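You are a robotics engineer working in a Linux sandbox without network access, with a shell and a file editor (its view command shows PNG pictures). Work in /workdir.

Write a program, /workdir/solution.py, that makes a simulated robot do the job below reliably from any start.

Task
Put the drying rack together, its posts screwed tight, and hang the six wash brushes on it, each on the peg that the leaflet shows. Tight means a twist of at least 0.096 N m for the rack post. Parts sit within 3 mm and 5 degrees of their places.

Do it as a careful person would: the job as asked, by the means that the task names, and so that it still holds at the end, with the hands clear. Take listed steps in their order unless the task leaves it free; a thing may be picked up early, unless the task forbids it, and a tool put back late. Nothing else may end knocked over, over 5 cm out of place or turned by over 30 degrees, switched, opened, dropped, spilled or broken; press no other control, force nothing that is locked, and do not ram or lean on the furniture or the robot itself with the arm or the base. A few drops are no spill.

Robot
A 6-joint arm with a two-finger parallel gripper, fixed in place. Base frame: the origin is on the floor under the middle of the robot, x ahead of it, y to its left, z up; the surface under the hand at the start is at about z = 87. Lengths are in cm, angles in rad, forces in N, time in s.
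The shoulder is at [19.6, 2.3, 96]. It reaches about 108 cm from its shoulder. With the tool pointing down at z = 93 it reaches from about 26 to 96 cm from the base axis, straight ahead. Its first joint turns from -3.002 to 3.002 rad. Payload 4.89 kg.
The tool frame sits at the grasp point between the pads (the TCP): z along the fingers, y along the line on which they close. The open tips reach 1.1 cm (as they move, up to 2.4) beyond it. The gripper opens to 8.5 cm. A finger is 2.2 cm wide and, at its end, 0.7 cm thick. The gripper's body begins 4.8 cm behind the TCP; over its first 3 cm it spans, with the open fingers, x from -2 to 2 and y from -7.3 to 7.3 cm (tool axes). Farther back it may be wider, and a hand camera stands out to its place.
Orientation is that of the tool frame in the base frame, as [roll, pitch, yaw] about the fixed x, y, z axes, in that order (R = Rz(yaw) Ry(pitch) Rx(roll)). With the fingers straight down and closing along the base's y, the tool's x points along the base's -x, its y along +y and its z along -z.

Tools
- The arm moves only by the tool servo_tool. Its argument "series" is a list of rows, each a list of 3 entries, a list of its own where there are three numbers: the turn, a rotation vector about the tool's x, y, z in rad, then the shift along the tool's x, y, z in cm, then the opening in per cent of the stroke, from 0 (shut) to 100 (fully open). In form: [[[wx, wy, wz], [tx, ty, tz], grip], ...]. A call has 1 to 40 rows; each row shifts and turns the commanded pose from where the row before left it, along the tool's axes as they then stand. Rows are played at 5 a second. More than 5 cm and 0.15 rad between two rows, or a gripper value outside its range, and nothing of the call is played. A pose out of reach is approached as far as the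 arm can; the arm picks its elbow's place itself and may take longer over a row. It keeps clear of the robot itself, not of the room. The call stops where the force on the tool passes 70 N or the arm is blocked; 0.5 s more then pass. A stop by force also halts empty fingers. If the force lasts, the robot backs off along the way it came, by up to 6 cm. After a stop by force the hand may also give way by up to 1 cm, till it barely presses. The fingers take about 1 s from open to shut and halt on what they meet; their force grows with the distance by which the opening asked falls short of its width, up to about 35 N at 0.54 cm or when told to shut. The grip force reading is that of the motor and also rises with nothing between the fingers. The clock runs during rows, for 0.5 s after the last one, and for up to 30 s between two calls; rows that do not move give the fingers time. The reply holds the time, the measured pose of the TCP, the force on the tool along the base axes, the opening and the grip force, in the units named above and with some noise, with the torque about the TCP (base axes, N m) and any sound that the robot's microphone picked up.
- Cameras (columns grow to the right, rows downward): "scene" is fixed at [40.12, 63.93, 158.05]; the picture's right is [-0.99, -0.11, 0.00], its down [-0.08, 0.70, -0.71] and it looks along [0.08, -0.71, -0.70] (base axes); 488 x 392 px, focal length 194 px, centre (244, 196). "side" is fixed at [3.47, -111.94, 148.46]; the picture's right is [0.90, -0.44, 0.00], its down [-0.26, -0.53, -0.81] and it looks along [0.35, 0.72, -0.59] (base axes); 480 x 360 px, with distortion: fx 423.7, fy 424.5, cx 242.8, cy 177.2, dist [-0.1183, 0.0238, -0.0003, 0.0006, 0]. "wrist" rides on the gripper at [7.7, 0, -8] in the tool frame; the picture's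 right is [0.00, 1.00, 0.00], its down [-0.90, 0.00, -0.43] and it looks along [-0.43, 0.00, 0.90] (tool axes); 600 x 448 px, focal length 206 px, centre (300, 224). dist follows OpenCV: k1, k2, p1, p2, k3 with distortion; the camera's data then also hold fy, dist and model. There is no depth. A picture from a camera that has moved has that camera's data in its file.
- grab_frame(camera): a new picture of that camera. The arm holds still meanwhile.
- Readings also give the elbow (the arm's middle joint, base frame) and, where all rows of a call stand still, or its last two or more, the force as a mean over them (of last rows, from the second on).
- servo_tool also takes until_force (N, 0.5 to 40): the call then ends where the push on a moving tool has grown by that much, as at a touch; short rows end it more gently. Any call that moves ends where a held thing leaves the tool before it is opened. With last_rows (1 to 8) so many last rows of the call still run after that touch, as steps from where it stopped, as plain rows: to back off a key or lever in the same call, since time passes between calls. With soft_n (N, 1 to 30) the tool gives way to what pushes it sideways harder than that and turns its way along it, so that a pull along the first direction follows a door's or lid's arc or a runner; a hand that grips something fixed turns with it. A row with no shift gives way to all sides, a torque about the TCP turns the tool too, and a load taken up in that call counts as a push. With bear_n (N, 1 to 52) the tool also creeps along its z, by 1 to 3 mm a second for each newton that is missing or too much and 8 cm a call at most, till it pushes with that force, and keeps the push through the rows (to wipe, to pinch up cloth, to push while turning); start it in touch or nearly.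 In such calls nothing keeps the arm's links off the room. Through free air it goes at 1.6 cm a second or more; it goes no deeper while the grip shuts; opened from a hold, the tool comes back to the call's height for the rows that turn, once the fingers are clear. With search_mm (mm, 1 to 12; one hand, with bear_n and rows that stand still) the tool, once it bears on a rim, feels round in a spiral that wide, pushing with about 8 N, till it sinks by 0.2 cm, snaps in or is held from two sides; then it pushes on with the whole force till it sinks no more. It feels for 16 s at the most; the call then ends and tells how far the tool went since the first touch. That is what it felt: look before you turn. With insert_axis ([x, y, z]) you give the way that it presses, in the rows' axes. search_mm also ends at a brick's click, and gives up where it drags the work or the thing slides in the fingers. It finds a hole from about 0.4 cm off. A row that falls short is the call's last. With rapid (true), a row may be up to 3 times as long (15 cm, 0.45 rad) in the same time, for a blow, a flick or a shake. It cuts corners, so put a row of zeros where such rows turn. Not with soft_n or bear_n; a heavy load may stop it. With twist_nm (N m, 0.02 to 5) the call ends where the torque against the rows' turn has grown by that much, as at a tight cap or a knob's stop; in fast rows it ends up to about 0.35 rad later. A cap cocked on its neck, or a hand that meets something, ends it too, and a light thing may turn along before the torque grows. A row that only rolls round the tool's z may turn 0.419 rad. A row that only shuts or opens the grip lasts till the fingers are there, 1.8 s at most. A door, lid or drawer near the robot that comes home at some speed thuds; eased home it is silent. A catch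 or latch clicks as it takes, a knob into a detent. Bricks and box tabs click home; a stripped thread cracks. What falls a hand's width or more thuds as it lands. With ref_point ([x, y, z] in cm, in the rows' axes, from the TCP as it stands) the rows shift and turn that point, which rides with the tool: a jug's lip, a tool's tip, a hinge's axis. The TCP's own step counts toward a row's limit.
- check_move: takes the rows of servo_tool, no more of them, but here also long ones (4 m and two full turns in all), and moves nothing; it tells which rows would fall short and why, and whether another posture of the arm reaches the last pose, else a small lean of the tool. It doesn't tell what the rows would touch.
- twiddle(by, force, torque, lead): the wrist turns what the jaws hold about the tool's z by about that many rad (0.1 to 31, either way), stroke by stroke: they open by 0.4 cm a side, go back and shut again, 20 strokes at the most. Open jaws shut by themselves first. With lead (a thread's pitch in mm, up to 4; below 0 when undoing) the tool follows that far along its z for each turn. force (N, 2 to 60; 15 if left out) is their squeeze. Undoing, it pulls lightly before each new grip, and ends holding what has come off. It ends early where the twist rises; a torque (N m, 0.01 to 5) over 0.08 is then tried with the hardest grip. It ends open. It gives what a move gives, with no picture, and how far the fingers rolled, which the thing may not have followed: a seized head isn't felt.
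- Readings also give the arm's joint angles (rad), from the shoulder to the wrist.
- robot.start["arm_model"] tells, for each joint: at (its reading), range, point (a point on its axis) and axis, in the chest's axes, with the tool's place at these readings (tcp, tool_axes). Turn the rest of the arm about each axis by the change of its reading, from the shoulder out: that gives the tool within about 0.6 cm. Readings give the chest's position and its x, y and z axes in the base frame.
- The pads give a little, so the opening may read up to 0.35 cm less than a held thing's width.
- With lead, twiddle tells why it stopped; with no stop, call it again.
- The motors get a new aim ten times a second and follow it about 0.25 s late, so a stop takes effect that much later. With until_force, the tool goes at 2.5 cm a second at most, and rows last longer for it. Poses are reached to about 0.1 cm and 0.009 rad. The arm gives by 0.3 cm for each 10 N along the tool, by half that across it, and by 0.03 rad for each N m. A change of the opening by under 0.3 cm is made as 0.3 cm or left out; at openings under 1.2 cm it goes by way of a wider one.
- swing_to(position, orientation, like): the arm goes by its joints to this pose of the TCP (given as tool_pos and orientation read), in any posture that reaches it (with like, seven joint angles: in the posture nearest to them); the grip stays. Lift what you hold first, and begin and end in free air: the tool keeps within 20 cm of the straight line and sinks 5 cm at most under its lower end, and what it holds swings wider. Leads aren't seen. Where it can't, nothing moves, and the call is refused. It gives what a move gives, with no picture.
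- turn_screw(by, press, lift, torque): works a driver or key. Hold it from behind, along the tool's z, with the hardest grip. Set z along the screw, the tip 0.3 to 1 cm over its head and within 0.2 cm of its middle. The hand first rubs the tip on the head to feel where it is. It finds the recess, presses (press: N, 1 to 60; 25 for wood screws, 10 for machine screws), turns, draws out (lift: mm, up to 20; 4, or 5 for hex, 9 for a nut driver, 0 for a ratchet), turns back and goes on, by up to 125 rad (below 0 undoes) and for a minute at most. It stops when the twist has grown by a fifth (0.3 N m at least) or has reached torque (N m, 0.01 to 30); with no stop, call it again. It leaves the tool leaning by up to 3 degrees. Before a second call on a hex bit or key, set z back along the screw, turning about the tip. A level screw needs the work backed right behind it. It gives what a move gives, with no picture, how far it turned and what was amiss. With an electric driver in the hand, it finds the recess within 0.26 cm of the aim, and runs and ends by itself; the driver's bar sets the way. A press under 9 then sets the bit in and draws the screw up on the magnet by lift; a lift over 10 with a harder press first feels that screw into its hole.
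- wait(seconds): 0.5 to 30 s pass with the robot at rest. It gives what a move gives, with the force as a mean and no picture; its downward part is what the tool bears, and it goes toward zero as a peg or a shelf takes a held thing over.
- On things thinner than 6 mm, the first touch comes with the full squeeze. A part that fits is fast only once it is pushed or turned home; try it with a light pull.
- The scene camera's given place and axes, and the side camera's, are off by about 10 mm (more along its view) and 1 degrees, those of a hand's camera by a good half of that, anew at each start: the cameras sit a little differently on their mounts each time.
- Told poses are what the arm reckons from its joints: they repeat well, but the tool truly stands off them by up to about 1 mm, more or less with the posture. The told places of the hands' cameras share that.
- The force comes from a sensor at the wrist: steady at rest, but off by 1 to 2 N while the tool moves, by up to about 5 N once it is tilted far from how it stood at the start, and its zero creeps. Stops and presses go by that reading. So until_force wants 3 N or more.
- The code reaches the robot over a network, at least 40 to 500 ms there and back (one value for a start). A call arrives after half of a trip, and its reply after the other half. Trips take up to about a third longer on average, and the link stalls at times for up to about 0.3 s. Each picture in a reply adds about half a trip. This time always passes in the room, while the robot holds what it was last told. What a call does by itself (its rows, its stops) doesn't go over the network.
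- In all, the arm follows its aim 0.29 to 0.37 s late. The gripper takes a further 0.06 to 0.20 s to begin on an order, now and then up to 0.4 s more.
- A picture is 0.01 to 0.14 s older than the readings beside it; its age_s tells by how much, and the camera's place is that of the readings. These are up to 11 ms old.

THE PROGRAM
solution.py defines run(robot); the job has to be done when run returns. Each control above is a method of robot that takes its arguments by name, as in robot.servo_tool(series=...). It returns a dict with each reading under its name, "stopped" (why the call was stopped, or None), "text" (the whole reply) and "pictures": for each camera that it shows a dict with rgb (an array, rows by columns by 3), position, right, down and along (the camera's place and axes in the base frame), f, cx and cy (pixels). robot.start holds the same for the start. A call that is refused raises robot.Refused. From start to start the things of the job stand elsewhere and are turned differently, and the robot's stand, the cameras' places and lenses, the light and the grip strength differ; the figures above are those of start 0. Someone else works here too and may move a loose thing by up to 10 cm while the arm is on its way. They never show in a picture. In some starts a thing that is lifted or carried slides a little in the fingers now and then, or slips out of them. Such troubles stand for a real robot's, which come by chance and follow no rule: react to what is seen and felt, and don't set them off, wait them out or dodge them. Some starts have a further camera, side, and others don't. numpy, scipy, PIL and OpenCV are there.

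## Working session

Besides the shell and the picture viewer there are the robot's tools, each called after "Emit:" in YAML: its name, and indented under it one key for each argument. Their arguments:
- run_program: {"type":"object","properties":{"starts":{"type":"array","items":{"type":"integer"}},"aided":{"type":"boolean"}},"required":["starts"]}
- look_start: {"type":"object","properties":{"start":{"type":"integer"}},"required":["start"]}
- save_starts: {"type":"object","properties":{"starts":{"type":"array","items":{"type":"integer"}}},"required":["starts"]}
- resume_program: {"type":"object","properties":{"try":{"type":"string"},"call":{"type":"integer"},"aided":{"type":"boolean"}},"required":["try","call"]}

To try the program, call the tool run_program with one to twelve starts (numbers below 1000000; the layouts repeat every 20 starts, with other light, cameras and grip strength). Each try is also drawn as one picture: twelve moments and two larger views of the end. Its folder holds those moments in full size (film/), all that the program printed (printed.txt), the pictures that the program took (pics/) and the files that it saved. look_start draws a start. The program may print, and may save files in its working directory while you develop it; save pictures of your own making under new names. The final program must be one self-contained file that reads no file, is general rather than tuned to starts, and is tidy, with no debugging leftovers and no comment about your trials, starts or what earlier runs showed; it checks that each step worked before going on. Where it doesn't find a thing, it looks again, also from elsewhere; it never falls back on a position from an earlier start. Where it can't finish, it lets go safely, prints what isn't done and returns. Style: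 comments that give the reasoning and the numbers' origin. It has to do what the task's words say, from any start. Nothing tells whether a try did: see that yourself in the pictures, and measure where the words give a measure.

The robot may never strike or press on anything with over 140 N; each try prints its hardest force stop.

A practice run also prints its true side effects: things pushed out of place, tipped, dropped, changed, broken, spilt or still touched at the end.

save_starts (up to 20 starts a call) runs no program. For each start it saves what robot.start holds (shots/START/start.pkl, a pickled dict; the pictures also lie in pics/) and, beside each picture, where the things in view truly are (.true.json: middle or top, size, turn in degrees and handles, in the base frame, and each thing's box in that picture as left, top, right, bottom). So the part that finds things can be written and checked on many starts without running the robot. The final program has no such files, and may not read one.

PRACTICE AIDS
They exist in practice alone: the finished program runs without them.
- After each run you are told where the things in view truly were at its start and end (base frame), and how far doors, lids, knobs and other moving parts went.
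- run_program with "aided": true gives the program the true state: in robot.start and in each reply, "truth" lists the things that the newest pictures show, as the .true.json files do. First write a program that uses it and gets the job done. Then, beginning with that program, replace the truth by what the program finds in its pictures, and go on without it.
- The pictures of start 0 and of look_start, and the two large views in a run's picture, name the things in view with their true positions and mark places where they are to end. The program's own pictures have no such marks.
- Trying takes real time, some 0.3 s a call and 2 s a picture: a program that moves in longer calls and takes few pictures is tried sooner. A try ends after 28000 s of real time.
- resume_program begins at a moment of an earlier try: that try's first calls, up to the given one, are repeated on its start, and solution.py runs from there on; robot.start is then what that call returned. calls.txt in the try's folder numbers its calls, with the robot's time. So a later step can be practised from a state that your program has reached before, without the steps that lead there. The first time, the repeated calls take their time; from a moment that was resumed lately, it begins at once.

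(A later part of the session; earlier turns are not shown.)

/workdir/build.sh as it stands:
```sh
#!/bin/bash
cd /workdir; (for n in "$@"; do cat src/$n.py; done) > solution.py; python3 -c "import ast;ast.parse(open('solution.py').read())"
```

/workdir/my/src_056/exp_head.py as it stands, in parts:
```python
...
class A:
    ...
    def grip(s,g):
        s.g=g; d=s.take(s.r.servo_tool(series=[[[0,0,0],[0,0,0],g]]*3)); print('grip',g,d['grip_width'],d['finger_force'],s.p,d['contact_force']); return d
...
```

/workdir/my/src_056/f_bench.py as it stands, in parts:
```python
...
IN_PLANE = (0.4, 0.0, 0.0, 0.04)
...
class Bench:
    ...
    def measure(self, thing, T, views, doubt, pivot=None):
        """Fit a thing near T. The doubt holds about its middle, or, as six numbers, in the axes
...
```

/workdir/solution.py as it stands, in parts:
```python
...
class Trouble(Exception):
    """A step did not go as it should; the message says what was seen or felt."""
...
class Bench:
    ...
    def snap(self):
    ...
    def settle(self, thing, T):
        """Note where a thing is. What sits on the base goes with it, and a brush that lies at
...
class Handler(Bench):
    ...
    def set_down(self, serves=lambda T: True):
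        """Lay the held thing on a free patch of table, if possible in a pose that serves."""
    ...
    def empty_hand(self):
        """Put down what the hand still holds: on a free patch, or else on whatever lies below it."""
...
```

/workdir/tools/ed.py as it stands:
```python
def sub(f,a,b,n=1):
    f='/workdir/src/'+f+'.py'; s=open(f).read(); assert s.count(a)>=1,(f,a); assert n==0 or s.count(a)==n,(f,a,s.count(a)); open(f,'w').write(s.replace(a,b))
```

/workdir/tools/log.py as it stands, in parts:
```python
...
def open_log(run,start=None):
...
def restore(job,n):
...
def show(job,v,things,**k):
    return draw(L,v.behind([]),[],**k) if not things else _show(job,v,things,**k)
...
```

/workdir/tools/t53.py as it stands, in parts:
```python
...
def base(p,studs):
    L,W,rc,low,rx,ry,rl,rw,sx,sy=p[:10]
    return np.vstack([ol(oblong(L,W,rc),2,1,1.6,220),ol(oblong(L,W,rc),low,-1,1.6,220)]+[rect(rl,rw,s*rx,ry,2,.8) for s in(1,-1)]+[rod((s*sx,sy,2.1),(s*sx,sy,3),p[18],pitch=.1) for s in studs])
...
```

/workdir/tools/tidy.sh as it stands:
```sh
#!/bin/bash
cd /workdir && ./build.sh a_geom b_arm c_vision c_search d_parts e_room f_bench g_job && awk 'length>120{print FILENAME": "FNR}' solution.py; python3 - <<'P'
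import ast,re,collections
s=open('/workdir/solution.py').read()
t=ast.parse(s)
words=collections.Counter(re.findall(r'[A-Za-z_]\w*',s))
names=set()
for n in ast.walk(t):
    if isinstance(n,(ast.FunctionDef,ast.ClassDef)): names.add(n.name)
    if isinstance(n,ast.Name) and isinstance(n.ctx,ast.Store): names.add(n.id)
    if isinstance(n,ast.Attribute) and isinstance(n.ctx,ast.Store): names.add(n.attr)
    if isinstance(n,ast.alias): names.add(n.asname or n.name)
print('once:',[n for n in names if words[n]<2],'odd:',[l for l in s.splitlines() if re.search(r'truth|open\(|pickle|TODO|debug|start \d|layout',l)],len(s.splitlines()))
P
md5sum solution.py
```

```bash
cd /workdir && ls runs/059_start359 runs/060_start359; cat runs/059_start359/printed.txt | head -40; echo ----; cat runs/060_start359/printed.txt | head -60; cat tools/sheet.py; cat src/x_dev.py; cat tools/mkresume.py
```

```text
runs/059_start359:
calls.txt
film
film.png
pics
printed.txt
solution.py

runs/060_start359:
calls.txt
film
film.png
pics
printed.txt
solution.py
time: 130.5
tool_pos: [41.77, -60.03, 93.93]
orientation: [3.122, -0.295, 1.067]
contact_force: [-1.2, 1.9, -5.7]
ft_torque: [-0.25, -0.04, -0.05]
grip_width: 0.47
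finger_force: 32.2
joint angles: [-1.304, 0.621, 0.0, 1.244, 1.667, 1.353, 0.752]
elbow: [13.21, -23.7, 130.51]
joints allow a turn about the tool's z of: [2.269, -3.665]
chest position: [0.01, -0.0, 95.99]
chest axes: [[1.0, 0.0, -0.0001], [0.0, 1.0, 0.0001], [0.0001, -0.0001, 1.0]]
time: 132.1
tool_pos: [41.78, -60.04, 93.93]
orientation: [3.122, -0.296, 1.068]
contact_force: [-1.0, 2.0, -5.7]
mean force: [-1.1, 1.97, -5.78]
ft_torque: [-0.29, -0.05, -0.05]
grip_width: 0.47
finger_force: 32.6
joint angles: [-1.304, 0.621, 0.0, 1.244, 1.667, 1.353, 0.752]
elbow: [13.21, -23.7, 130.51]
chest position: [0.01, -0.0, 95.99]
chest axes: [[1.0, 0.0, -0.0001], [0.0, 1.0, 0.0001], [0.0001, -0.0001, 1.0]]
----
time: 125.6
tool_pos: [43.18, -59.77, 93.77]
orientation: [3.117, -0.131, 2.105]
contact_force: [-0.4, 1.0, -7.5]
ft_torque: [-0.21, -0.06, 0.0]
grip_width: 0.47
finger_force: 32.4
joint angles: [-1.206, 0.625, 0.0, 1.239, 1.731, 1.569, -0.168]
elbow: [15.51, -23.0, 130.51]
joints allow a turn about the tool's z of: [3.142, -2.793]
chest position: [0.01, -0.0, 95.99]
chest axes: [[1.0, 0.0, -0.0001], [0.0, 1.0, 0.0001], [0.0001, -0.0001, 1.0]]
time: 127.2
tool_pos: [43.19, -59.76, 93.78]
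orientation: [3.117, -0.132, 2.103]
contact_force: [-0.6, 1.2, -7.6]
mean force: [-0.69, 1.23, -7.53]
ft_torque: [-0.2, -0.07, 0.0]
grip_width: 0.47
finger_force: 32.8
joint angles: [-1.206, 0.625, 0.0, 1.239, 1.731, 1.569, -0.168]
elbow: [15.51, -23.0, 130.51]
chest position: [0.01, -0.0, 95.99]
chest axes: [[1.0, 0.0, -0.0001], [0.0, 1.0, 0.0001], [0.0001, -0.0001, 1.0]]
import sys,glob,json
from PIL import Image, ImageDraw
run=glob.glob('/workdir/runs/%s*'%sys.argv[1])[0]; a,b=int(sys.argv[2]),int(sys.argv[3])
fs=sorted(glob.glob(run+'/pics/*_wrist.png'))
num=lambda f:int(f.split('/')[-1][:3])
sel=[f for f in fs if a<=num(f)<=b]
W=4
im=Image.new('RGB',(400*W,299*((len(sel)+W-1)//W)))
for i,f in enumerate(sel):
    t=Image.open(f).resize((400,299)); d=ImageDraw.Draw(t); j=json.load(open(f[:-4]+'.json'))
    d.text((4,4),'%d %s'%(num(f),[round(v,1) for v in j['position']]),fill=(255,255,0))
    im.paste(t,(400*(i%W),299*(i//W)))
im.save(sys.argv[4]); print([num(f) for f in fs])


import pickle, time as _time
np.set_printoptions(precision=3, suppress=True, linewidth=220)
LOG = []; NOTES = []
def _dev():
    global run
    calls = [0]
    class Spy:
        def __init__(self, robot):
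            self._r = robot; self.start = robot.start; self.Refused = robot.Refused
        def __getattr__(self, name):
            f = getattr(self._r, name)
            def g(**k):
                r = f(**k); calls[0] += 1
                if r.get('truth') is not None: Spy.truth = r['truth']
                if name == 'grab_frame': Spy.raw = np.asarray(r['pictures']['wrist']['rgb']).astype(np.uint8)
                if name != 'grab_frame':
                    odd = [(a, str(b)[:120]) for a, b in r.items() if not a.startswith('stopped') and a not in ('text','pictures','truth','time','tool_pos','orientation','contact_force','ft_torque','grip_width','finger_force','joint angles','elbow','chest position','chest axes',"joints allow a turn about the tool's z of") and 'mean' not in a]
                    print('    #%d %s t%.0f' % (calls[0], name[:5], r['time']), len(k.get('series', [])), {a: b for a, b in k.items() if a not in ('series', 'insert_axis')} or '', r['tool_pos'], 'F', r['contact_force'], 'w', r['grip_width'], (r.get('stopped') or '')[:70], odd or '')
                return r
            return g
    Spy.truth = None
    snap, measure, attempt, offset = Bench.snap, Bench.measure, Job.attempt, Job.offset
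    def snap2(self):
        v = snap(self); v.n = len(LOG); v.truth = Spy.truth
        LOG.append(dict(call=calls[0], jpg=cv2.imencode('.png', Spy.raw)[1], f=v.f, centre=v.centre, hand=v.hand, width=v.width, truth=Spy.truth, mount=self.lens.mount, told=self.lens.told,
                        state=[(t.T, t.lost, t.seat) for t in self.things], desk=self.desk, fixtures=list(self.fixtures), held=self.things.index(self.held) if self.held else None, hold=self.hold,
                        grip=vars(self.grip) if self.grip else None, doubt_px=self.lens.doubt_px))
        print('    #%d view %d' % (calls[0], v.n))
        return v
    def measure2(self, thing, T, views, doubt, pivot=None):
        f = measure(self, thing, T, views, doubt, pivot)
        if not quiet[0]:
            print('      fit %s v%s s%.2f l%.2f n%d' % (thing.part.name, [v.n for v in views], f.support, f.likeness, f.count), 'step', step_between(T, f.T), 'mid', apply(f.T, thing.part.middle))
        return f
    quiet = [0]
    def hush(name):
        old = getattr(Bench, name)
        def new(self, *a, **k):
            quiet[0] += 1; t0 = _time.process_time()
            try: r = old(self, *a, **k)
            finally: quiet[0] -= 1
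            rs = r if isinstance(r, list) else [r]
            print('      %s %s cpu %.1f' % (name, a[0].part.name if name == 'spot' else '', _time.process_time() - t0), *['[%s s%.2f l%.2f n%d]' % (f.T[:3, 3].round(1), f.support, f.likeness, f.count) for f in rs[:3] if f.T is not None])
            return r
        setattr(Bench, name, new)
    hush('spot'); hush('sight_base')
    def attempt2(self, name, *step):
        print('==', name, '#%d' % calls[0], 'cpu %.0f' % _time.process_time())
        def spy(*a):
            try: step[0](*a)
            except Trouble as t: NOTES.append('#%d %s: %s' % (calls[0], name, t)); raise
        r = attempt(self, name, spy, *step[1:])
        if name.startswith('find') and self.lens: print('   mount', step_between(self.lens.told, self.lens.mount), 'desk', self.desk[:3, 3], np.degrees(heading(self.desk)))
        return r
    def offset2(self, host, seat):
        o = offset(self, host, seat); print('      offset', o); return o
    Bench.snap, Bench.measure, Job.attempt, Job.offset = snap2, measure2, attempt2, offset2
    plain = run
    def run(robot):
        try: plain(Spy(robot))
        finally:
            pickle.dump(LOG, open('log.pkl', 'wb')); print(' ' * 1900); print('\n'.join(NOTES)); print('cpu %.0f' % _time.process_time())
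_dev()
"""mkresume.py RUN CALL body.py : writes src/z_res.py, which restores the job's state as of that call"""
import sys,glob,pickle,base64
run=glob.glob('/workdir/runs/%s*'%sys.argv[1])[0]; call=int(sys.argv[2])
G=pickle.load(open(run+'/log.pkl','rb'))
after=[g for g in G if g['call']>call]; g=after[0] if after else G[-1]
first=[h for h in G if all(s[0] is not None for s in h['state'])][0]
keep={k:g[k] for k in ('told','mount','doubt_px','desk','fixtures','state')}; keep['first']=first['state']
keep={k:pickle.loads(pickle.dumps(v)) for k,v in keep.items()}
def plain(v):
    import numpy as np
    if isinstance(v,np.ndarray): return {'a':v.round(6).tolist()}
    if isinstance(v,(list,tuple)): return [plain(x) for x in v]
    if isinstance(v,np.bool_): return bool(v)
    return v
open('/workdir/src/z_res.py','w').write('''

def _un(v):
    return np.array(v['a']) if isinstance(v, dict) else [_un(x) for x in v] if isinstance(v, list) else v
_S = {k: _un(v) for k, v in %r.items()}
def _restore(job):
    job.lens = Lens(_S['told']); job.lens.mount = _S['mount']; job.lens.doubt_px = _S['doubt_px']
    job.desk = _S['desk']; job.fixtures = [tuple(b) for b in _S['fixtures']]
    for t, (T, lost, seat) in zip(job.things, _S['first']):
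        if t in job.brushes: job.settle(t, T)
        t.T = T
    for twins in (job.dishes, job.posts): twins.sort(key=lambda t: t.middle @ job.desk[:3, 0])
    for t, (T, lost, seat) in zip(job.things, _S['state']):
        t.T, t.lost, t.seat = T, lost, seat; t.tight = t in job.posts and seat is not None
'''%{k:plain(v) for k,v in keep.items()})
```

```bash
cd /workdir && cat src/b_arm.py; cat src/y16.py; cat src/y15.py
```

```text
# ---------------------------------------------------------------------------------------------
# The arm: kinematics, and moves given as poses in the base frame.
# ---------------------------------------------------------------------------------------------
class Trouble(Exception):
    """A step did not go as it should; the message says what was seen or felt."""


class Missing(Trouble):
    """A thing was looked for all over the desk, and not found."""


class Chain:
    """The six joints, in the posture that the arm starts in: elbow up, wrist not flipped."""

    def __init__(self, start):
        model = start["arm_model"]
        point = np.array(model["point"], float) + start["chest position"]
        axis = np.array(model["axis"], float)
        across = axis[1]

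        def in_plane(v):
            return norm(v - across * (v @ across))

        wrist = point[5] + axis[5] * ((point[6] - point[5]) @ axis[5])
        self.foot = point[0]
        self.upper, self.fore = in_plane(point[3] - point[1]), in_plane(point[4] - point[3])
        self.elbow_side = (point[3] - point[0]) @ across
        self.wrist_side = (wrist - point[0]) @ across
        self.wrist_link = in_plane(wrist - point[4])
        self.hand = norm(np.array(model["tcp"]) + start["chest position"] - wrist)
        self.low, self.high = np.array(model["range"], float)[[0, 1, 3, 4, 5, 6]].T

    def joints(self, T):
        """The joint angles for a pose of the TCP, or None where the arm is too short."""
        z = T[:3, 2]
        wrist = T[:3, 3] - self.hand * z - self.foot
        radius = np.hypot(wrist[0], wrist[1])
        if radius < self.wrist_side + 1:
            return None
        q1 = np.arctan2(wrist[1], wrist[0]) - np.arcsin(self.wrist_side / radius)
        out, across = self._plane(q1)
        q5 = np.arccos(np.clip(-z @ across, -1, 1))
        link = unit(np.cross(z, across))
        ahead, up = (wrist - self.wrist_link * link) @ out, (wrist - self.wrist_link * link)[2]
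        bend = (ahead ** 2 + up ** 2 - self.upper ** 2 - self.fore ** 2) / (2 * self.upper * self.fore)
        if abs(bend) > 1:
            return None
        q3 = np.arccos(bend)
        q2 = np.arctan2(ahead, up) - np.arctan2(self.fore * np.sin(q3), self.upper + self.fore * bend)
        q4 = q2 + q3 - np.arctan2(-link[2], link @ out)
        q6 = np.arctan2(np.cross(-link, T[:3, 0]) @ z, -link @ T[:3, 0])
        return np.array([q1, q2, q3, q4, q5, q6])

    def spare(self, q):
        """How far the joint nearest to its limit is from it."""
        return -1.0 if q is None else min((q - self.low).min(), (self.high - q).min())

    def radius(self, z):
        """How far from the foot the tool gets pointing down at height z, with the elbow bent by 0.4 rad."""
        stretch = np.cos(0.4 / 2) * (self.upper + self.fore)
        return np.hypot(np.sqrt(stretch ** 2 - (z + self.hand - self.foot[2]) ** 2) + self.wrist_link, self.wrist_side)

    def turn(self, q):
        """The tool's axes at these joint angles."""
        out, across = self._plane(q[0])
        pitch = q[1] + q[2] - q[3]
        link = np.cos(pitch) * out - np.sin(pitch) * Z
        z = np.sin(q[4]) * np.cross(across, link) - np.cos(q[4]) * across
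        x = -np.cos(q[5]) * link - np.sin(q[5]) * np.cross(z, link)
        return np.c_[x, np.cross(z, x), z]

    def spheres(self, T, q):
        """Rows of x, y, z and radius that cover the forearm and the wrist."""
        out, across = self._plane(q[0])
        wrist = T[:3, 3] - self.hand * T[:3, 2]
        middle = wrist - self.wrist_link * unit(np.cross(T[:3, 2], across))
        fore_end = middle - (self.wrist_side - self.elbow_side) * across
        elbow = self.foot + self.upper * (np.sin(q[1]) * out + np.cos(q[1]) * Z) + self.elbow_side * across
        lid = fore_end - 1.5 * across  # by check_move, the wrist's first joint stands out this far
        links = ((wrist, middle, 3), (middle, lid, 4), (lid, elbow, 9))
        centres = np.vstack([np.linspace(a, b, count) for a, b, count in links])
        return np.c_[centres, np.full(len(centres), 5.8)]

    @staticmethod
    def _plane(q1):
        return np.array([np.cos(q1), np.sin(q1), 0]), np.array([-np.sin(q1), np.cos(q1), 0])


STROKE = 8.5  # cm between the open fingers


class Arm:
    """Keeps the readings and the commanded pose, from which the rows of each call go on."""

    def __init__(self, robot):
        self.robot = robot
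        self.chain = Chain(robot.start)
        self.read(robot.start)
        self.aim = self.T.copy()
        self.opening = min(100 * self.width / STROKE, 100.0)

    def read(self, reply):
        self.reply = reply
        self.T = pose(reply["tool_pos"], Rotation.from_euler("xyz", reply["orientation"]).as_matrix())
        self.force = np.array(reply["contact_force"], float)
        self.width = float(reply["grip_width"])
        self.stopped = reply.get("stopped") or ""
        self.emptied = "left the tool" in self.stopped
        return reply

    def adopt(self, reply):
        """Take the readings of a call that moved the commanded pose by itself."""
        self.read(reply)
        self.aim = self.T.copy()
        return reply

    def play(self, poses, settle=1, **options):
        """Go through these poses, one a row. True unless the call was stopped."""
        rows = []
        for T in list(poses) + [poses[-1] if len(poses) else self.aim] * settle:
            step = step_between(self.aim, T)
            rows.append([step[3:].tolist(), step[:3].tolist(), self.opening])
            self.aim = T
        for first in range(0, len(rows), 40):
            self.read(self.robot.servo_tool(series=rows[first:first + 40], **options))
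            if self.stopped:
                self.aim = self.T.copy()
                if self.emptied:
                    raise Trouble("it slipped out of the fingers")
                return False
        return True

    def way(self, start, goal, stride=3.0, swing=0.12):
        """Poses along the straight line, turning the way round that the last joint allows."""
        a, b = self.chain.joints(start), self.chain.joints(goal)
        step = step_between(start, goal)
        if a is None or b is None or (norm(step[3:]) < 0.3 and abs(b[5] - a[5]) < np.pi):
            def turn(s):
                return (start @ nudge(step * s))[:3, :3]
        else:
            def turn(s):
                return self.chain.turn(a + (b - a) * s)
        fine = Rotation.from_matrix([turn(s) for s in np.linspace(0, 1, 13)])
        angle = 12 * (fine[:-1].inv() * fine[1:]).magnitude().max()
        count = int(np.ceil(max(apart(start, goal) / stride, angle / swing, 1)))
        return [pose(start[:3, 3] + (goal[:3, 3] - start[:3, 3]) * s, turn(s))
                for s in np.arange(1, count) / count] + [goal]

    def route(self, goals, **pace):
        poses = [self.aim]
        for goal in goals:
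            poses += self.way(poses[-1], goal, **pace)
        return poses[1:]

    def go(self, *goals, **pace):
        """A move through free air. If it meets something, the hand goes a little way back."""
        poses = [self.aim] + self.route(goals, **pace)
        if not self.play(poses[1:]) or apart(self.T, goals[-1]) > 0.6:
            why = self.stopped or "it fell %.1f cm short" % apart(self.T, goals[-1])
            self.aim = self.T.copy()
            if norm(self.force) > 20 or "force" in why:
                off = [norm(step_between(self.T, T) * (1, 1, 1, 20, 20, 20)) for T in poses]  # the hand is 20 cm long
                came = poses[:1 + int(np.argmin(off))]
                self.play(self.route(came[-2:][::-1], stride=1.0))
            raise Trouble("the arm did not get through: %s" % why.split(";")[0])
        # The arm stands within half a step (0.05 cm, 0.0045 rad) of its aim. Any more is sag or
        # drift, which the next move is to make good.
        gap, turn = self.T[:3, 3] - self.aim[:3, 3], step_between(self.aim, self.T)[3:]
        self.aim = pose(gap - np.clip(gap, -0.06, 0.06)) @ self.aim @ spin(turn - np.clip(turn, -0.006, 0.006), 1)

    def feel(self, goal, force, stride=0.3):
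        """A slow move that ends at a touch. True if it touched."""
        return not self.play(self.route([goal], stride=stride, swing=0.03), until_force=force)

    def fingers(self, width):
        self.opening = float(np.clip(100 * width / STROKE, 0, 100))
        self.play([], settle=2)
        return self.width
_lift_off = Job.lift_off
_plan = []
def _lift_off2(self, height):
    if not _plan: return _lift_off(self, height)
    d, skip = _plan.pop(0); goal = raised(self.arm.aim, height); hold = self.hold
    self.arm.fingers(2.8); self.arm.go(raised(self.arm.aim, d), stride=0.7); self.arm.fingers(0)
    if skip: return self.arm.go(goal, stride=0.7)
    def lift(h):
        del self.lift; self.arm.go(goal, stride=0.7)
    self.lift = lift
    _lift_off(self, height)
Job.lift_off = _lift_off2
def _slides(self, plan):
    _restore(self); _plan.extend(plan)
    self.attempt("right post", self.put_post, 1); self.attempt("left post", self.put_post, 0)
def _disturb(self, k, turn, slide):
    brush = self.brushes[k]
    place = self.rail.T @ raised(BRUSH_SEATS[k], -EYE_PLAY)
    grip = next(self.serving(brush, brush.part.grips, [[place]]))
    self.arm.fingers(grip.opening)
    at = place @ grip.T
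    self.travel(self.drawn_back(at, 5)); self.regard_host(self.rail, [self.snap()])
    place = self.rail.T @ raised(BRUSH_SEATS[k], -EYE_PLAY); at = place @ grip.T
    self.arm.go(at, stride=0.7); self.arm.fingers(0)
    there = place @ shift(z=slide) @ spin(X, turn) @ grip.T
    self.arm.go(raised(at, .25), raised(there, .25), raised(there, .03), stride=0.15, swing=0.04)
    self.arm.fingers(grip.opening)
    self.arm.go(self.drawn_back(self.arm.aim, 5), stride=1.0)
    return grip
def _survey(self, seed):
    _restore(self); rng = np.random.default_rng(seed)
    grips = [_disturb(self, k, rng.choice([-1, 1]) * rng.uniform(0.03, 0.28), rng.uniform(-0.9, 0.9)) for k in range(6)]
    print('MARK close', len(LOG))
    for k in range(6):
        self.travel(self.drawn_back(self.rail.T @ raised(BRUSH_SEATS[k], -EYE_PLAY) @ grips[k].T, 5)); self.snap()
    print('MARK inspect', len(LOG))
    target = apply(self.base.T, (0, 0, 11)); front = self.from_front(target)
    for d, tilt in ((27, -0.6), (20, -0.6)):
        for side in (0.45, -0.45): self.look(target, d, front + side * np.array([1, 0.5, 1.6, 0]), tilt)
def _mend(self, seed, far=0.9):
    _restore(self); rng = np.random.default_rng(seed)
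    for k in range(6): _disturb(self, k, rng.choice([-1, 1]) * rng.uniform(0.03, 0.33), rng.uniform(-far, far))
    self.travel(raised(self.drawn_back(self.arm.aim, 4), 3)); self.snap()
    print('TRUTH', [(t['name'][:3], t['centre'], t['yaw']) for t in LOG[-1]['truth'] or [] if 'wash' in t['name']])
    NOTES.append(str([(t['name'][:3], t['yaw']) for t in LOG[-1]['truth'] or [] if 'wash' in t['name']]))
    self.assemble(); self.attempt("inspect", self.inspect)
    NOTES.append('missing %s' % [t.part.name for t in self.things if t.seat is None])
    NOTES.append(str([(t['name'], t.get('tilt')) for t in LOG[-1]['truth'] or [] if 'rail' in t['name'] or 'wash' in t['name']]))
_lr = Job.level_rail
def _lr2(self):
    def tilts(): self.snap(); return [t.get('tilt') for t in LOG[-1]['truth'] or [] if 'rail' in t['name'] or 'wash' in t['name']]
    a = tilts(); l = np.degrees(lean(self.rail.T)); _lr(self); self.robot.wait(seconds=5)
    NOTES.append('level est %.1f %s -> %s' % (l, a, tilts()))
Job.level_rail = _lr2
```

```bash
cd /workdir && python3 tools/sheet.py 057_start359 50 72 my/s359.png; ls runs/057_start359/pics | sed -n 1,60p | tr '\n' ' '
```

```text
[0, 4, 6, 9, 11, 14, 17, 20, 23, 25, 28, 36, 38, 41, 45, 51, 54, 56, 59, 61, 64, 67, 70, 73, 76, 79, 82, 85, 88, 94, 96, 98, 100, 103, 105, 108, 113, 115, 117, 120, 122, 124, 131, 134, 139, 141, 144, 149, 151, 157, 159, 161, 166, 170, 175, 177, 179, 194, 196, 205, 207, 209, 211, 213, 215, 218, 220, 222, 224, 226, 228, 234, 236, 238, 240, 252, 255, 260, 263, 265, 267, 275, 279, 284, 286, 288, 296, 298, 306, 308, 310, 312, 315, 320, 322, 324, 330, 332, 337, 339, 342, 349, 351, 356, 358, 360, 367, 370, 375, 377, 379, 385, 387, 392, 394, 396, 404, 406, 408, 410, 412, 414, 416, 418, 420]
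000_scene.json 000_scene.png 000_side.json 000_side.png 000_wrist.json 000_wrist.png 004_wrist.json 004_wrist.png 006_wrist.json 006_wrist.png 009_wrist.json 009_wrist.png 011_wrist.json 011_wrist.png 014_wrist.json 014_wrist.png 017_wrist.json 017_wrist.png 020_wrist.json 020_wrist.png 023_wrist.json 023_wrist.png 025_wrist.json 025_wrist.png 028_wrist.json 028_wrist.png 036_wrist.json 036_wrist.png 038_wrist.json 038_wrist.png 041_wrist.json 041_wrist.png 045_wrist.json 045_wrist.png 051_wrist.json 051_wrist.png 054_wrist.json 054_wrist.png 056_wrist.json 056_wrist.png 059_wrist.json 059_wrist.png 061_wrist.json 061_wrist.png 064_wrist.json 064_wrist.png 067_wrist.json 067_wrist.png 070_wrist.json 070_wrist.png 073_wrist.json 073_wrist.png 076_wrist.json 076_wrist.png 079_wrist.json 079_wrist.png 082_wrist.json 082_wrist.png 085_wrist.json 085_wrist.png 
```

View /workdir/my/s359.png

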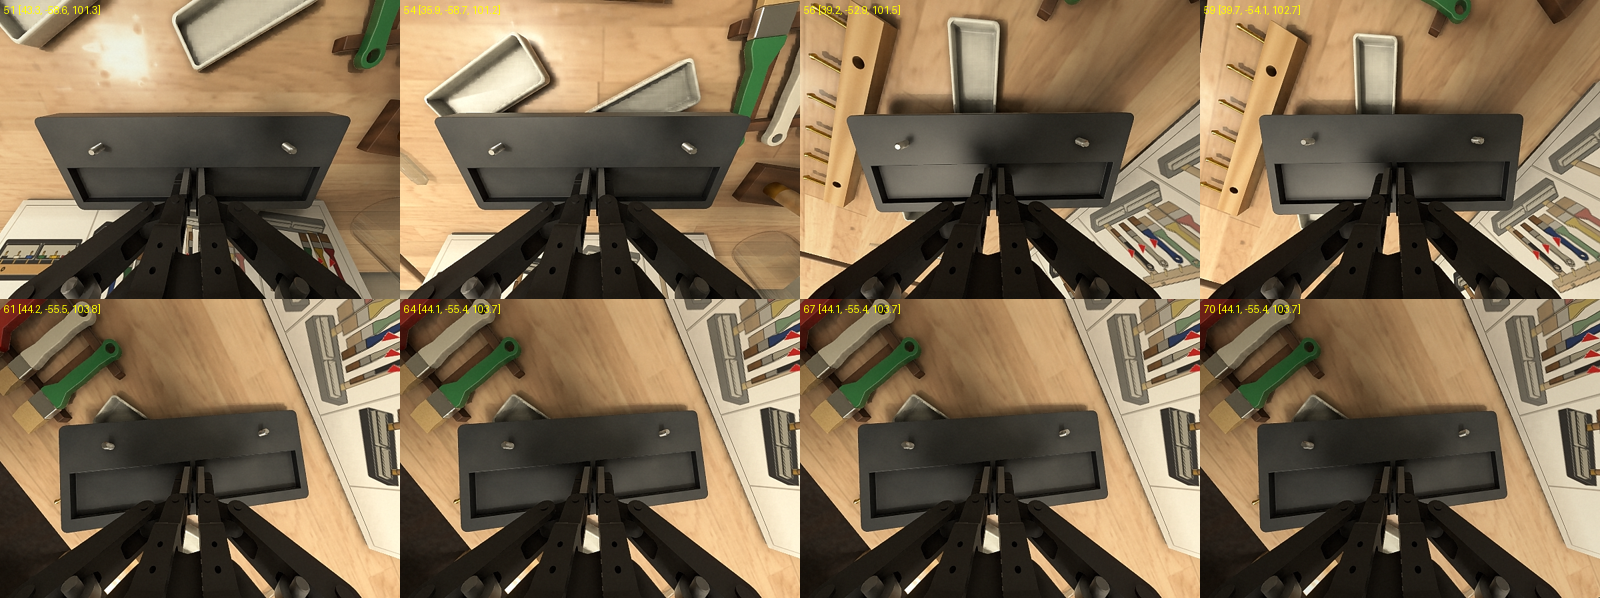

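```bash
cd /workdir/tools && grep -n "draw the base" -A22 ../runs/058_start363/printed.txt | head -50 | cut -c1-220; cat > t97.py <<'E'
from log import *
job=open_log('058_start363')
v=restore(job,23)
f=job.measure(job.base,job.base.T,[v],IN_PLANE)
print(f.support,f.count,f.hits,f.hits/f.count)
cv2.imwrite('/workdir/my/f363.png',show(job,v,[(job.base,f.T)],k=2,crop=False))
E
python3 t97.py
```

```text
183:== draw the base near #64 cpu 44
184-    #65 servo t167 2  [44.54, -75.55, 96.33] F [0.4, 0.6, -0.5] w 2.81  
185-    #66 servo t171 15  [45.6, -69.82, 95.05] F [0.4, 0.4, 0.1] w 2.81  
186-    #67 view 23
187-      fit base v[23] s0.60 l0.77 n174 step [-0.047 -0.028  0.     0.     0.     0.001] mid [ 47.173 -70.043  88.5  ]
188-    #68 servo t173 3  [45.54, -69.77, 94.07] F [0.1, 0.4, 0.2] w 2.81  
189-    #69 servo t176 8 {'until_force': 6.0} [45.52, -69.78, 91.06] F [0.3, 0.7, 0.0] w 2.81  
190-    #70 servo t182 2  [45.52, -69.81, 91.09] F [-0.2, -0.8, 0.4] w 1.06  
191-    #71 servo t185 13 {'until_force': 30.0} [41.9, -65.23, 91.11] F [3.3, -3.6, -1.2] w 1.06  
192-    #72 servo t188 2  [41.9, -65.23, 91.12] F [0.1, 0.7, 0.2] w 2.81  
193-    #73 servo t190 6  [41.76, -65.1, 95.0] F [0.1, 0.4, -0.4] w 2.81  
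194-    #74 servo t195 20  [45.6, -69.05, 99.78] F [0.4, 0.8, -0.2] w 2.81  
195-    #75 view 24
196-      fit base v[24] s0.89 l0.80 n206 step [-0.006  0.004  0.     0.     0.    -0.003] mid [ 43.568 -65.476  88.5  ]
197-      fit base v[24] s0.89 l0.80 n206 step [-0.006  0.004  0.     0.     0.    -0.004] mid [ 43.568 -65.476  88.5  ]
198-      fit base v[24] s0.89 l0.80 n206 step [-0.006  0.004  0.     0.     0.    -0.004] mid [ 43.568 -65.476  88.5  ]
199-== right post #75 cpu 51
200-    #76 servo t197 2  [45.6, -69.05, 99.78] F [0.0, 0.6, -0.4] w 3.61  
201-    #77 servo t204 27  [45.75, -40.57, 110.39] F [0.7, 0.1, 0.0] w 3.61  
202-    #78 view 25
203-      fit post v[25] s0.62 l0.55 n269 step [-0.068 -0.069  0.     0.    -0.     0.   ] mid [ 45.645 -40.689  97.5  ]
204-    #79 servo t206 3  [45.64, -40.66, 109.31] F [0.4, 0.3, 0.3] w 3.61  
205-    #80 servo t210 14 {'until_force': 6.0} [45.65, -40.64, 103.09] F [0.4, 0.3, -0.1] w 3.61  
0.6029694337614931 174 122.90609718920877 0.7063568803977516
```

View /workdir/my/f363.png

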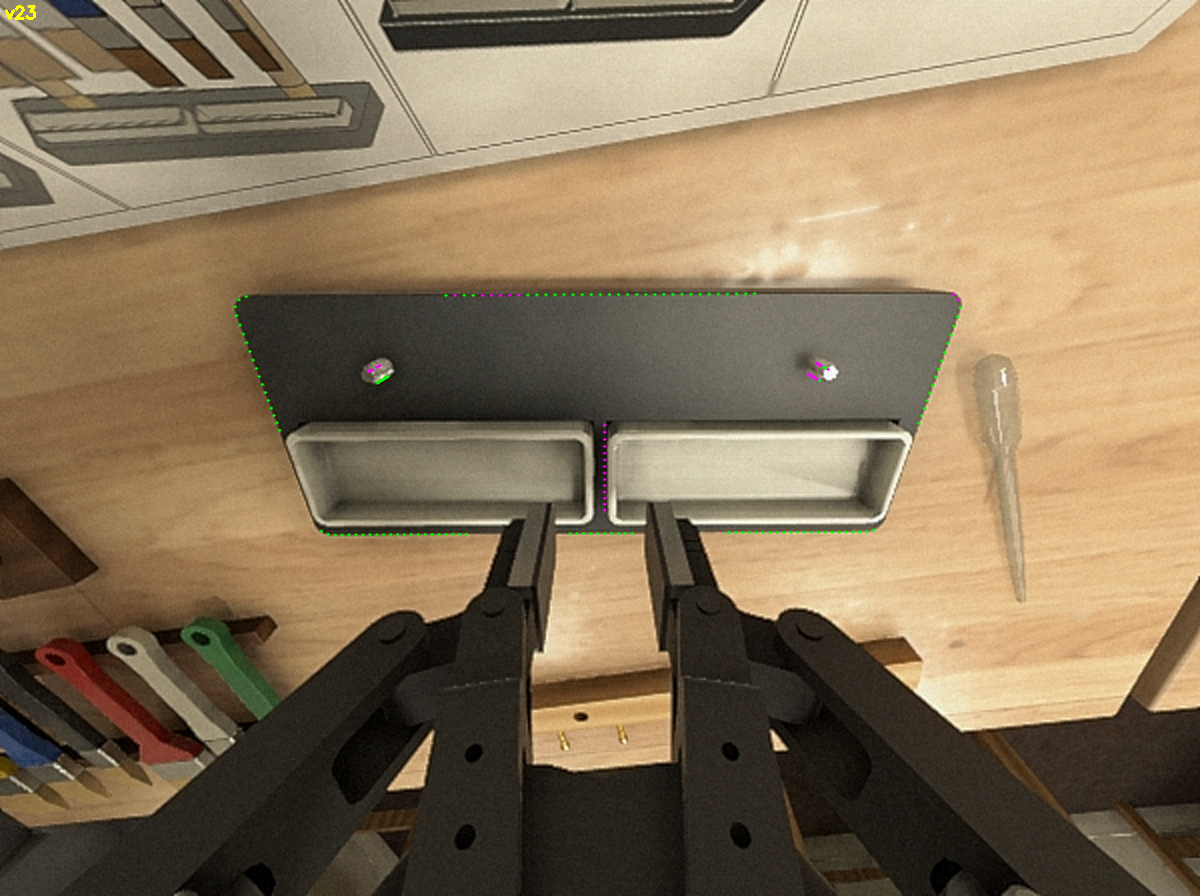

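```bash
cd /workdir && cat > tools/t98.py <<'E'
import glob,re,collections,numpy as np
S=collections.defaultdict(list)
for f in sorted(glob.glob('/workdir/runs/0[3-6]*/printed.txt')):
    step=None; best={}
    for l in open(f):
        m=re.match(r'== (.*) #',l)
        if m: step=m.group(1)
        m=re.match(r'\s+fit (.*) v\[(.*)\] s([\d.]+) l[\d.]+ n(\d+)',l)
        if m:
            key=(step,m.group(1),m.group(2)); sc=float(m.group(3))*min(int(m.group(4))/60,1)
            best[key]=max(best.get(key,0),sc)
    for (step,part,v),sc in best.items():
        if step and not step.startswith(('find','survey')): S[(re.sub(r'.* brush','brush',step),re.sub(r'.* brush','brush',part))].append((sc,f.split('/')[-2],v))
for k,v in sorted(S.items()):
    a=np.array([x[0] for x in v])
    if len(a)>15: print(k,len(a),np.percentile(a,[1,5,25,50]).round(2),[(round(x[0],2),x[1],x[2]) for x in sorted(v) if 0.38<x[0]<0.56][:5], int(((a>0.38)&(a<0.56)).sum()))
E
python3 tools/t98.py | cut -c1-330
```

```text
('brush', 'base') 405 [0.55 0.59 0.68 0.73] [(0.48, '058_start363', '58'), (0.51, '039_start308', '62'), (0.52, '051_start330', '73'), (0.54, '040_start317', '45'), (0.55, '040_start314', '43')] 7
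('brush', 'brush') 710 [0.55 0.62 0.7  0.74] [(0.48, '030_start302', '33, 34'), (0.54, '039_start308', '35'), (0.54, '040_start317', '40'), (0.55, '039_start308', '34'), (0.55, '039_start312', '56')] 7
('brush', 'holder') 34 [0.66 0.68 0.87 0.9 ] [] 0
('brush', 'rail') 405 [0.55 0.62 0.69 0.72] [(0.42, '051_start330', '62'), (0.48, '039_start308', '62'), (0.54, '040_start316', '52'), (0.55, '039_start308', '48'), (0.55, '058_start363', '48')] 5
('inspect', 'base') 30 [0.49 0.51 0.61 0.64] [(0.49, '046_start314', '20, 21'), (0.5, '039_start308', '69, 70'), (0.53, '039_start312', '57, 58')] 3
('inspect', 'brush') 290 [0.48 0.55 0.65 0.71] [(0.46, '051_start330', '82'), (0.47, '040_start317', '91'), (0.47, '051_start330', '83'), (0.48, '039_start308', '69'), (0.49, '039_start312', '57')] 15
('inspect', 'dish') 60 [0.72 0.74 0.85 0.91] [] 0
('inspect', 'post') 34 [0.78 0.79 0.82 0.85] [] 0
('inspect', 'rail') 50 [0.6  0.66 0.7  0.73] [(0.55, '051_start330', '83')] 1
('left dish', 'base') 58 [0.61 0.65 0.68 0.77] [] 0
('left dish', 'dish') 89 [0.63 0.67 0.72 0.76] [] 0
('left post', 'base') 46 [0.61 0.63 0.65 0.7 ] [] 0
('left post', 'post') 121 [0.34 0.37 0.44 0.66] [(0.39, '040_start317', '69, 70'), (0.39, '040_start317', '71, 72, 73, 76, 77'), (0.39, '040_start317', '80, 81, 82, 80, 81, 82'), (0.39, '040_start317', '88, 89'), (0.39, '040_start317', '94, 95, 96, 97, 98')] 35
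('rail', 'base') 58 [0.54 0.61 0.65 0.71] [(0.51, '040_start317', '29')] 1
('rail', 'brush') 36 [0.   0.   0.   0.22] [(0.44, '037_start304', '11, 12')] 1
('rail', 'rail') 107 [0.53 0.56 0.68 0.72] [(0.46, '037_start304', '10'), (0.53, '037_start304', '6, 7, 8, 9'), (0.53, '039_start312', '31'), (0.53, '051_start330', '43'), (0.53, '058_start363', '39')] 5
('right dish', 'base') 57 [0.66 0.7  0.8  0.85] [] 0
('right dish', 'brush') 168 [0.   0.   0.71 0.76] [] 0
('right dish', 'dish') 192 [0.57 0.67 0.73 0.79] [] 0
('right dish', 'holder') 28 [0.72 0.73 0.76 0.77] [] 0
('right dish', 'post') 28 [0.76 0.76 0.87 0.92] [] 0
('right dish', 'rail') 28 [0.68 0.69 0.71 0.72] [] 0
('right post', 'base') 51 [0.62 0.69 0.81 0.88] [] 0
('right post', 'brush') 150 [0.   0.   0.   0.69] [] 0
('right post', 'holder') 25 [0.   0.   0.   0.78] [] 0
('right post', 'post') 166 [0.27 0.48 0.67 0.7 ] [(0.45, '035_start304', '5, 6, 5, 6'), (0.46, '035_start304', '5, 6'), (0.52, '052_start330', '4')] 3
('right post', 'rail') 25 [0.65 0.67 0.68 0.7 ] [] 0
('turn the base', 'base') 41 [0.69 0.76 0.79 0.82] [] 0
```

```bash
cd /workdir && grep -n "== turn the base" -A95 runs/058_start359/printed.txt | grep -v "fit base" | head -40 | cut -c1-200; grep -n "== turn the base" -A125 runs/058_start359/printed.txt | grep "fit base" | awk 'NR==1 || (NR-2)%10==0' | cut -c1-200 | head -12; tail -8 runs/058_start359/printed.txt | cut -c1-200
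```

```text
57:== turn the base #31 cpu 37
58-    #32 servo t102 2  [43.99, -41.6, 117.58] F [-0.2, 0.7, 0.3] w 2.54  
59-    #33 servo t105 11  [51.1, -58.48, 94.81] F [-0.3, 0.4, 0.2] w 2.54  
60-    #34 view 13
62-    #35 servo t107 3  [51.11, -58.48, 93.82] F [0.0, 0.2, 0.4] w 2.54  
63-    #36 servo t110 8 {'until_force': 6.0} [51.12, -58.47, 90.78] F [-0.6, -0.3, 0.0] w 2.54  
64-    #37 servo t111 2  [51.12, -58.51, 90.79] F [-0.1, -2.0, 0.5] w 0.47  
65-    #38 servo t113 4  [51.15, -58.43, 93.34] F [-0.9, 0.6, -10.4] w 0.47  
66-    #39 view 14
77-    #40 servo t117 9  [43.69, -58.5, 93.31] F [0.0, 0.6, -9.6] w 0.47  
78-    #41 view 15
89-    #42 servo t122 15  [43.13, -59.54, 93.28] F [-0.3, 0.2, -10.3] w 0.47  
90-    #43 view 16
101-    #44 servo t127 15  [42.14, -59.58, 93.24] F [-1.0, 0.7, -9.6] w 0.47  
102-    #45 view 17
113-    #46 servo t132 15  [41.41, -58.63, 93.35] F [-0.1, 0.2, -10.5] w 0.47  
114-    #47 view 18
125-    #48 servo t136 9  [48.49, -58.59, 93.38] F [-1.3, 0.4, -10.6] w 0.47  
126-    #49 view 19
137-    #50 servo t138 2  [48.48, -58.6, 93.38] F [-1.5, 0.6, -10.4] w 0.47  
138-    #51 servo t141 12 {'until_force': 12.0} [48.43, -58.54, 90.82] F [0.1, 0.4, -6.7] w 0.47 stopped in row 12: the force on the tool changed by as much as was ask 
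139-    #52 servo t143 2  [48.43, -58.54, 90.82] F [-0.1, 0.9, -0.1] w 2.5  
140-    #53 servo t145 6  [48.3, -58.52, 94.83] F [-1.1, 1.0, -0.6] w 2.5  
141-    #54 servo t149 20  [51.72, -62.44, 99.54] F [0.0, 0.4, -0.7] w 2.5  
142-    #55 view 20
146-== left dish #55 cpu 52
147-    #56 servo t152 2  [51.71, -62.44, 99.54] F [0.0, 0.6, -0.6] w 5.38  
148-    #57 servo t154 7  [37.87, -54.49, 95.18] F [-0.4, 0.5, -0.3] w 5.38  
149-    #58 view 21
150-      fit dish v[21] s0.82 l0.80 n241 step [ 0.039  0.25  -0.    -0.    -0.    -0.   ] mid [ 37.637 -54.56   87.86 ]
151-    #59 servo t156 3  [37.59, -54.55, 94.21] F [-1.0, 0.4, -0.3] w 5.38  
152-    #60 servo t158 10 {'until_force': 6.0} [37.61, -54.57, 90.14] F [-0.6, 0.1, -0.1] w 5.38  
61-      fit base v[13] s0.84 l0.92 n459 step [-0.003  0.005  0.    -0.     0.    -0.   ] mid [ 50.059 -58.557  88.61 ]
67-      fit base v[14] s0.89 l0.90 n409 step [ 0.002  0.001  0.025 -0.002  0.    -0.001] mid [ 50.093 -58.469  91.181]
79-      fit base v[15] s0.88 l0.85 n409 step [-0.001  0.    -0.     0.    -0.     0.   ] mid [ 42.621 -58.537  91.157]
91-      fit base v[16] s0.77 l0.78 n409 step [ 0.009 -0.006 -0.009 -0.005 -0.    -0.   ] mid [ 42.558 -58.634  91.118]
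103-      fit base v[17] s0.81 l0.79 n412 step [ 0.027 -0.008 -0.01  -0.004  0.001  0.   ] mid [ 42.672 -58.631  91.078]
115-      fit base v[18] s0.83 l0.72 n412 step [-0.001 -0.009 -0.003 -0.005 -0.001  0.001] mid [ 42.501 -58.614  91.187]
127-      fit base v[19] s0.82 l0.74 n412 step [ 0.001 -0.001 -0.    -0.001  0.    -0.   ] mid [ 49.589 -58.578  91.221]
143-      fit base v[20] s0.87 l0.89 n266 step [ 0.035 -0.025 -0.    -0.    -0.    -0.001] mid [ 49.507 -58.563  88.61 ]
      fit white brush v[85] s0.74 l0.93 n184 step [ 0.072 -0.053  0.045  0.002 -0.038  0.02 ] mid [ 49.255 -64.41  100.557]
      fit white brush v[86] s0.72 l0.75 n266 step [-0.019  0.074 -0.094  0.032 -0.033  0.026] mid [ 49.363 -64.31  100.466]
      fit black brush v[85] s0.77 l0.63 n177 step [-0.132 -0.11  -0.073 -0.007 -0.029 -0.031] mid [ 49.336 -67.973 100.553]
      fit black brush v[86] s0.76 l0.22 n235 step [-0.095 -0.404 -0.269  0.022 -0.015 -0.033] mid [ 49.453 -68.252 100.589]
The rack is built, and the brushes hang on it.
                                                                                                                                                                                                        

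cpu 99
```

```bash
cd /workdir/tools && python3 - <<'E'
from ed import sub
sub('g_job','''        found = self.measure(thing, thing.T, [self.snap()], IN_PLANE)
        if not found.good:
            thing.lost = True
            raise Trouble("the %s is not where it was" % name)
        self.settle(thing, found.T)
        at = thing.T @ grip.T
        thing.tried.append(grip)
''','''        thing.tried.append(grip)  # a further try takes another grip, and so has another view
        found = self.measure(thing, thing.T, [self.snap()], IN_PLANE)
        if not found.good:
            thing.lost = True
            raise Trouble("the %s is not where it was" % name)
        self.settle(thing, found.T)
        at = thing.T @ grip.T
''')
sub('g_job','''                if count % 4 == 3 and self.held not in (None, self.base):
                    self.set_down()  # to take it afresh, in another way
''','''                if count % 4 == 3:
                    self.empty_hand()  # to take the thing afresh, in another way
''')
sub('f_bench','''        self.tried = []  # the grips that it has been taken by
''','''        self.tried = []  # the grips that have been tried on it
''')
E
cd /workdir && tools/tidy.sh && diff solution.py my/final_056.py
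```

```text
once: [] odd: [] 2073
2f8166a01ed3793459358a4f4d96618b  solution.py
1081c1081
<         self.tried = []  # the grips that have been tried on it
---
>         self.tried = []  # the grips that it has been taken by
1533d1532
<         thing.tried.append(grip)  # a further try takes another grip, and so has another view
1539a1539
>         thing.tried.append(grip)
2038,2039c2038,2039
<                 if count % 4 == 3:
<                     self.empty_hand()  # to take the thing afresh, in another way
---
>                 if count % 4 == 3 and self.held not in (None, self.base):
>                     self.set_down()  # to take it afresh, in another way
```

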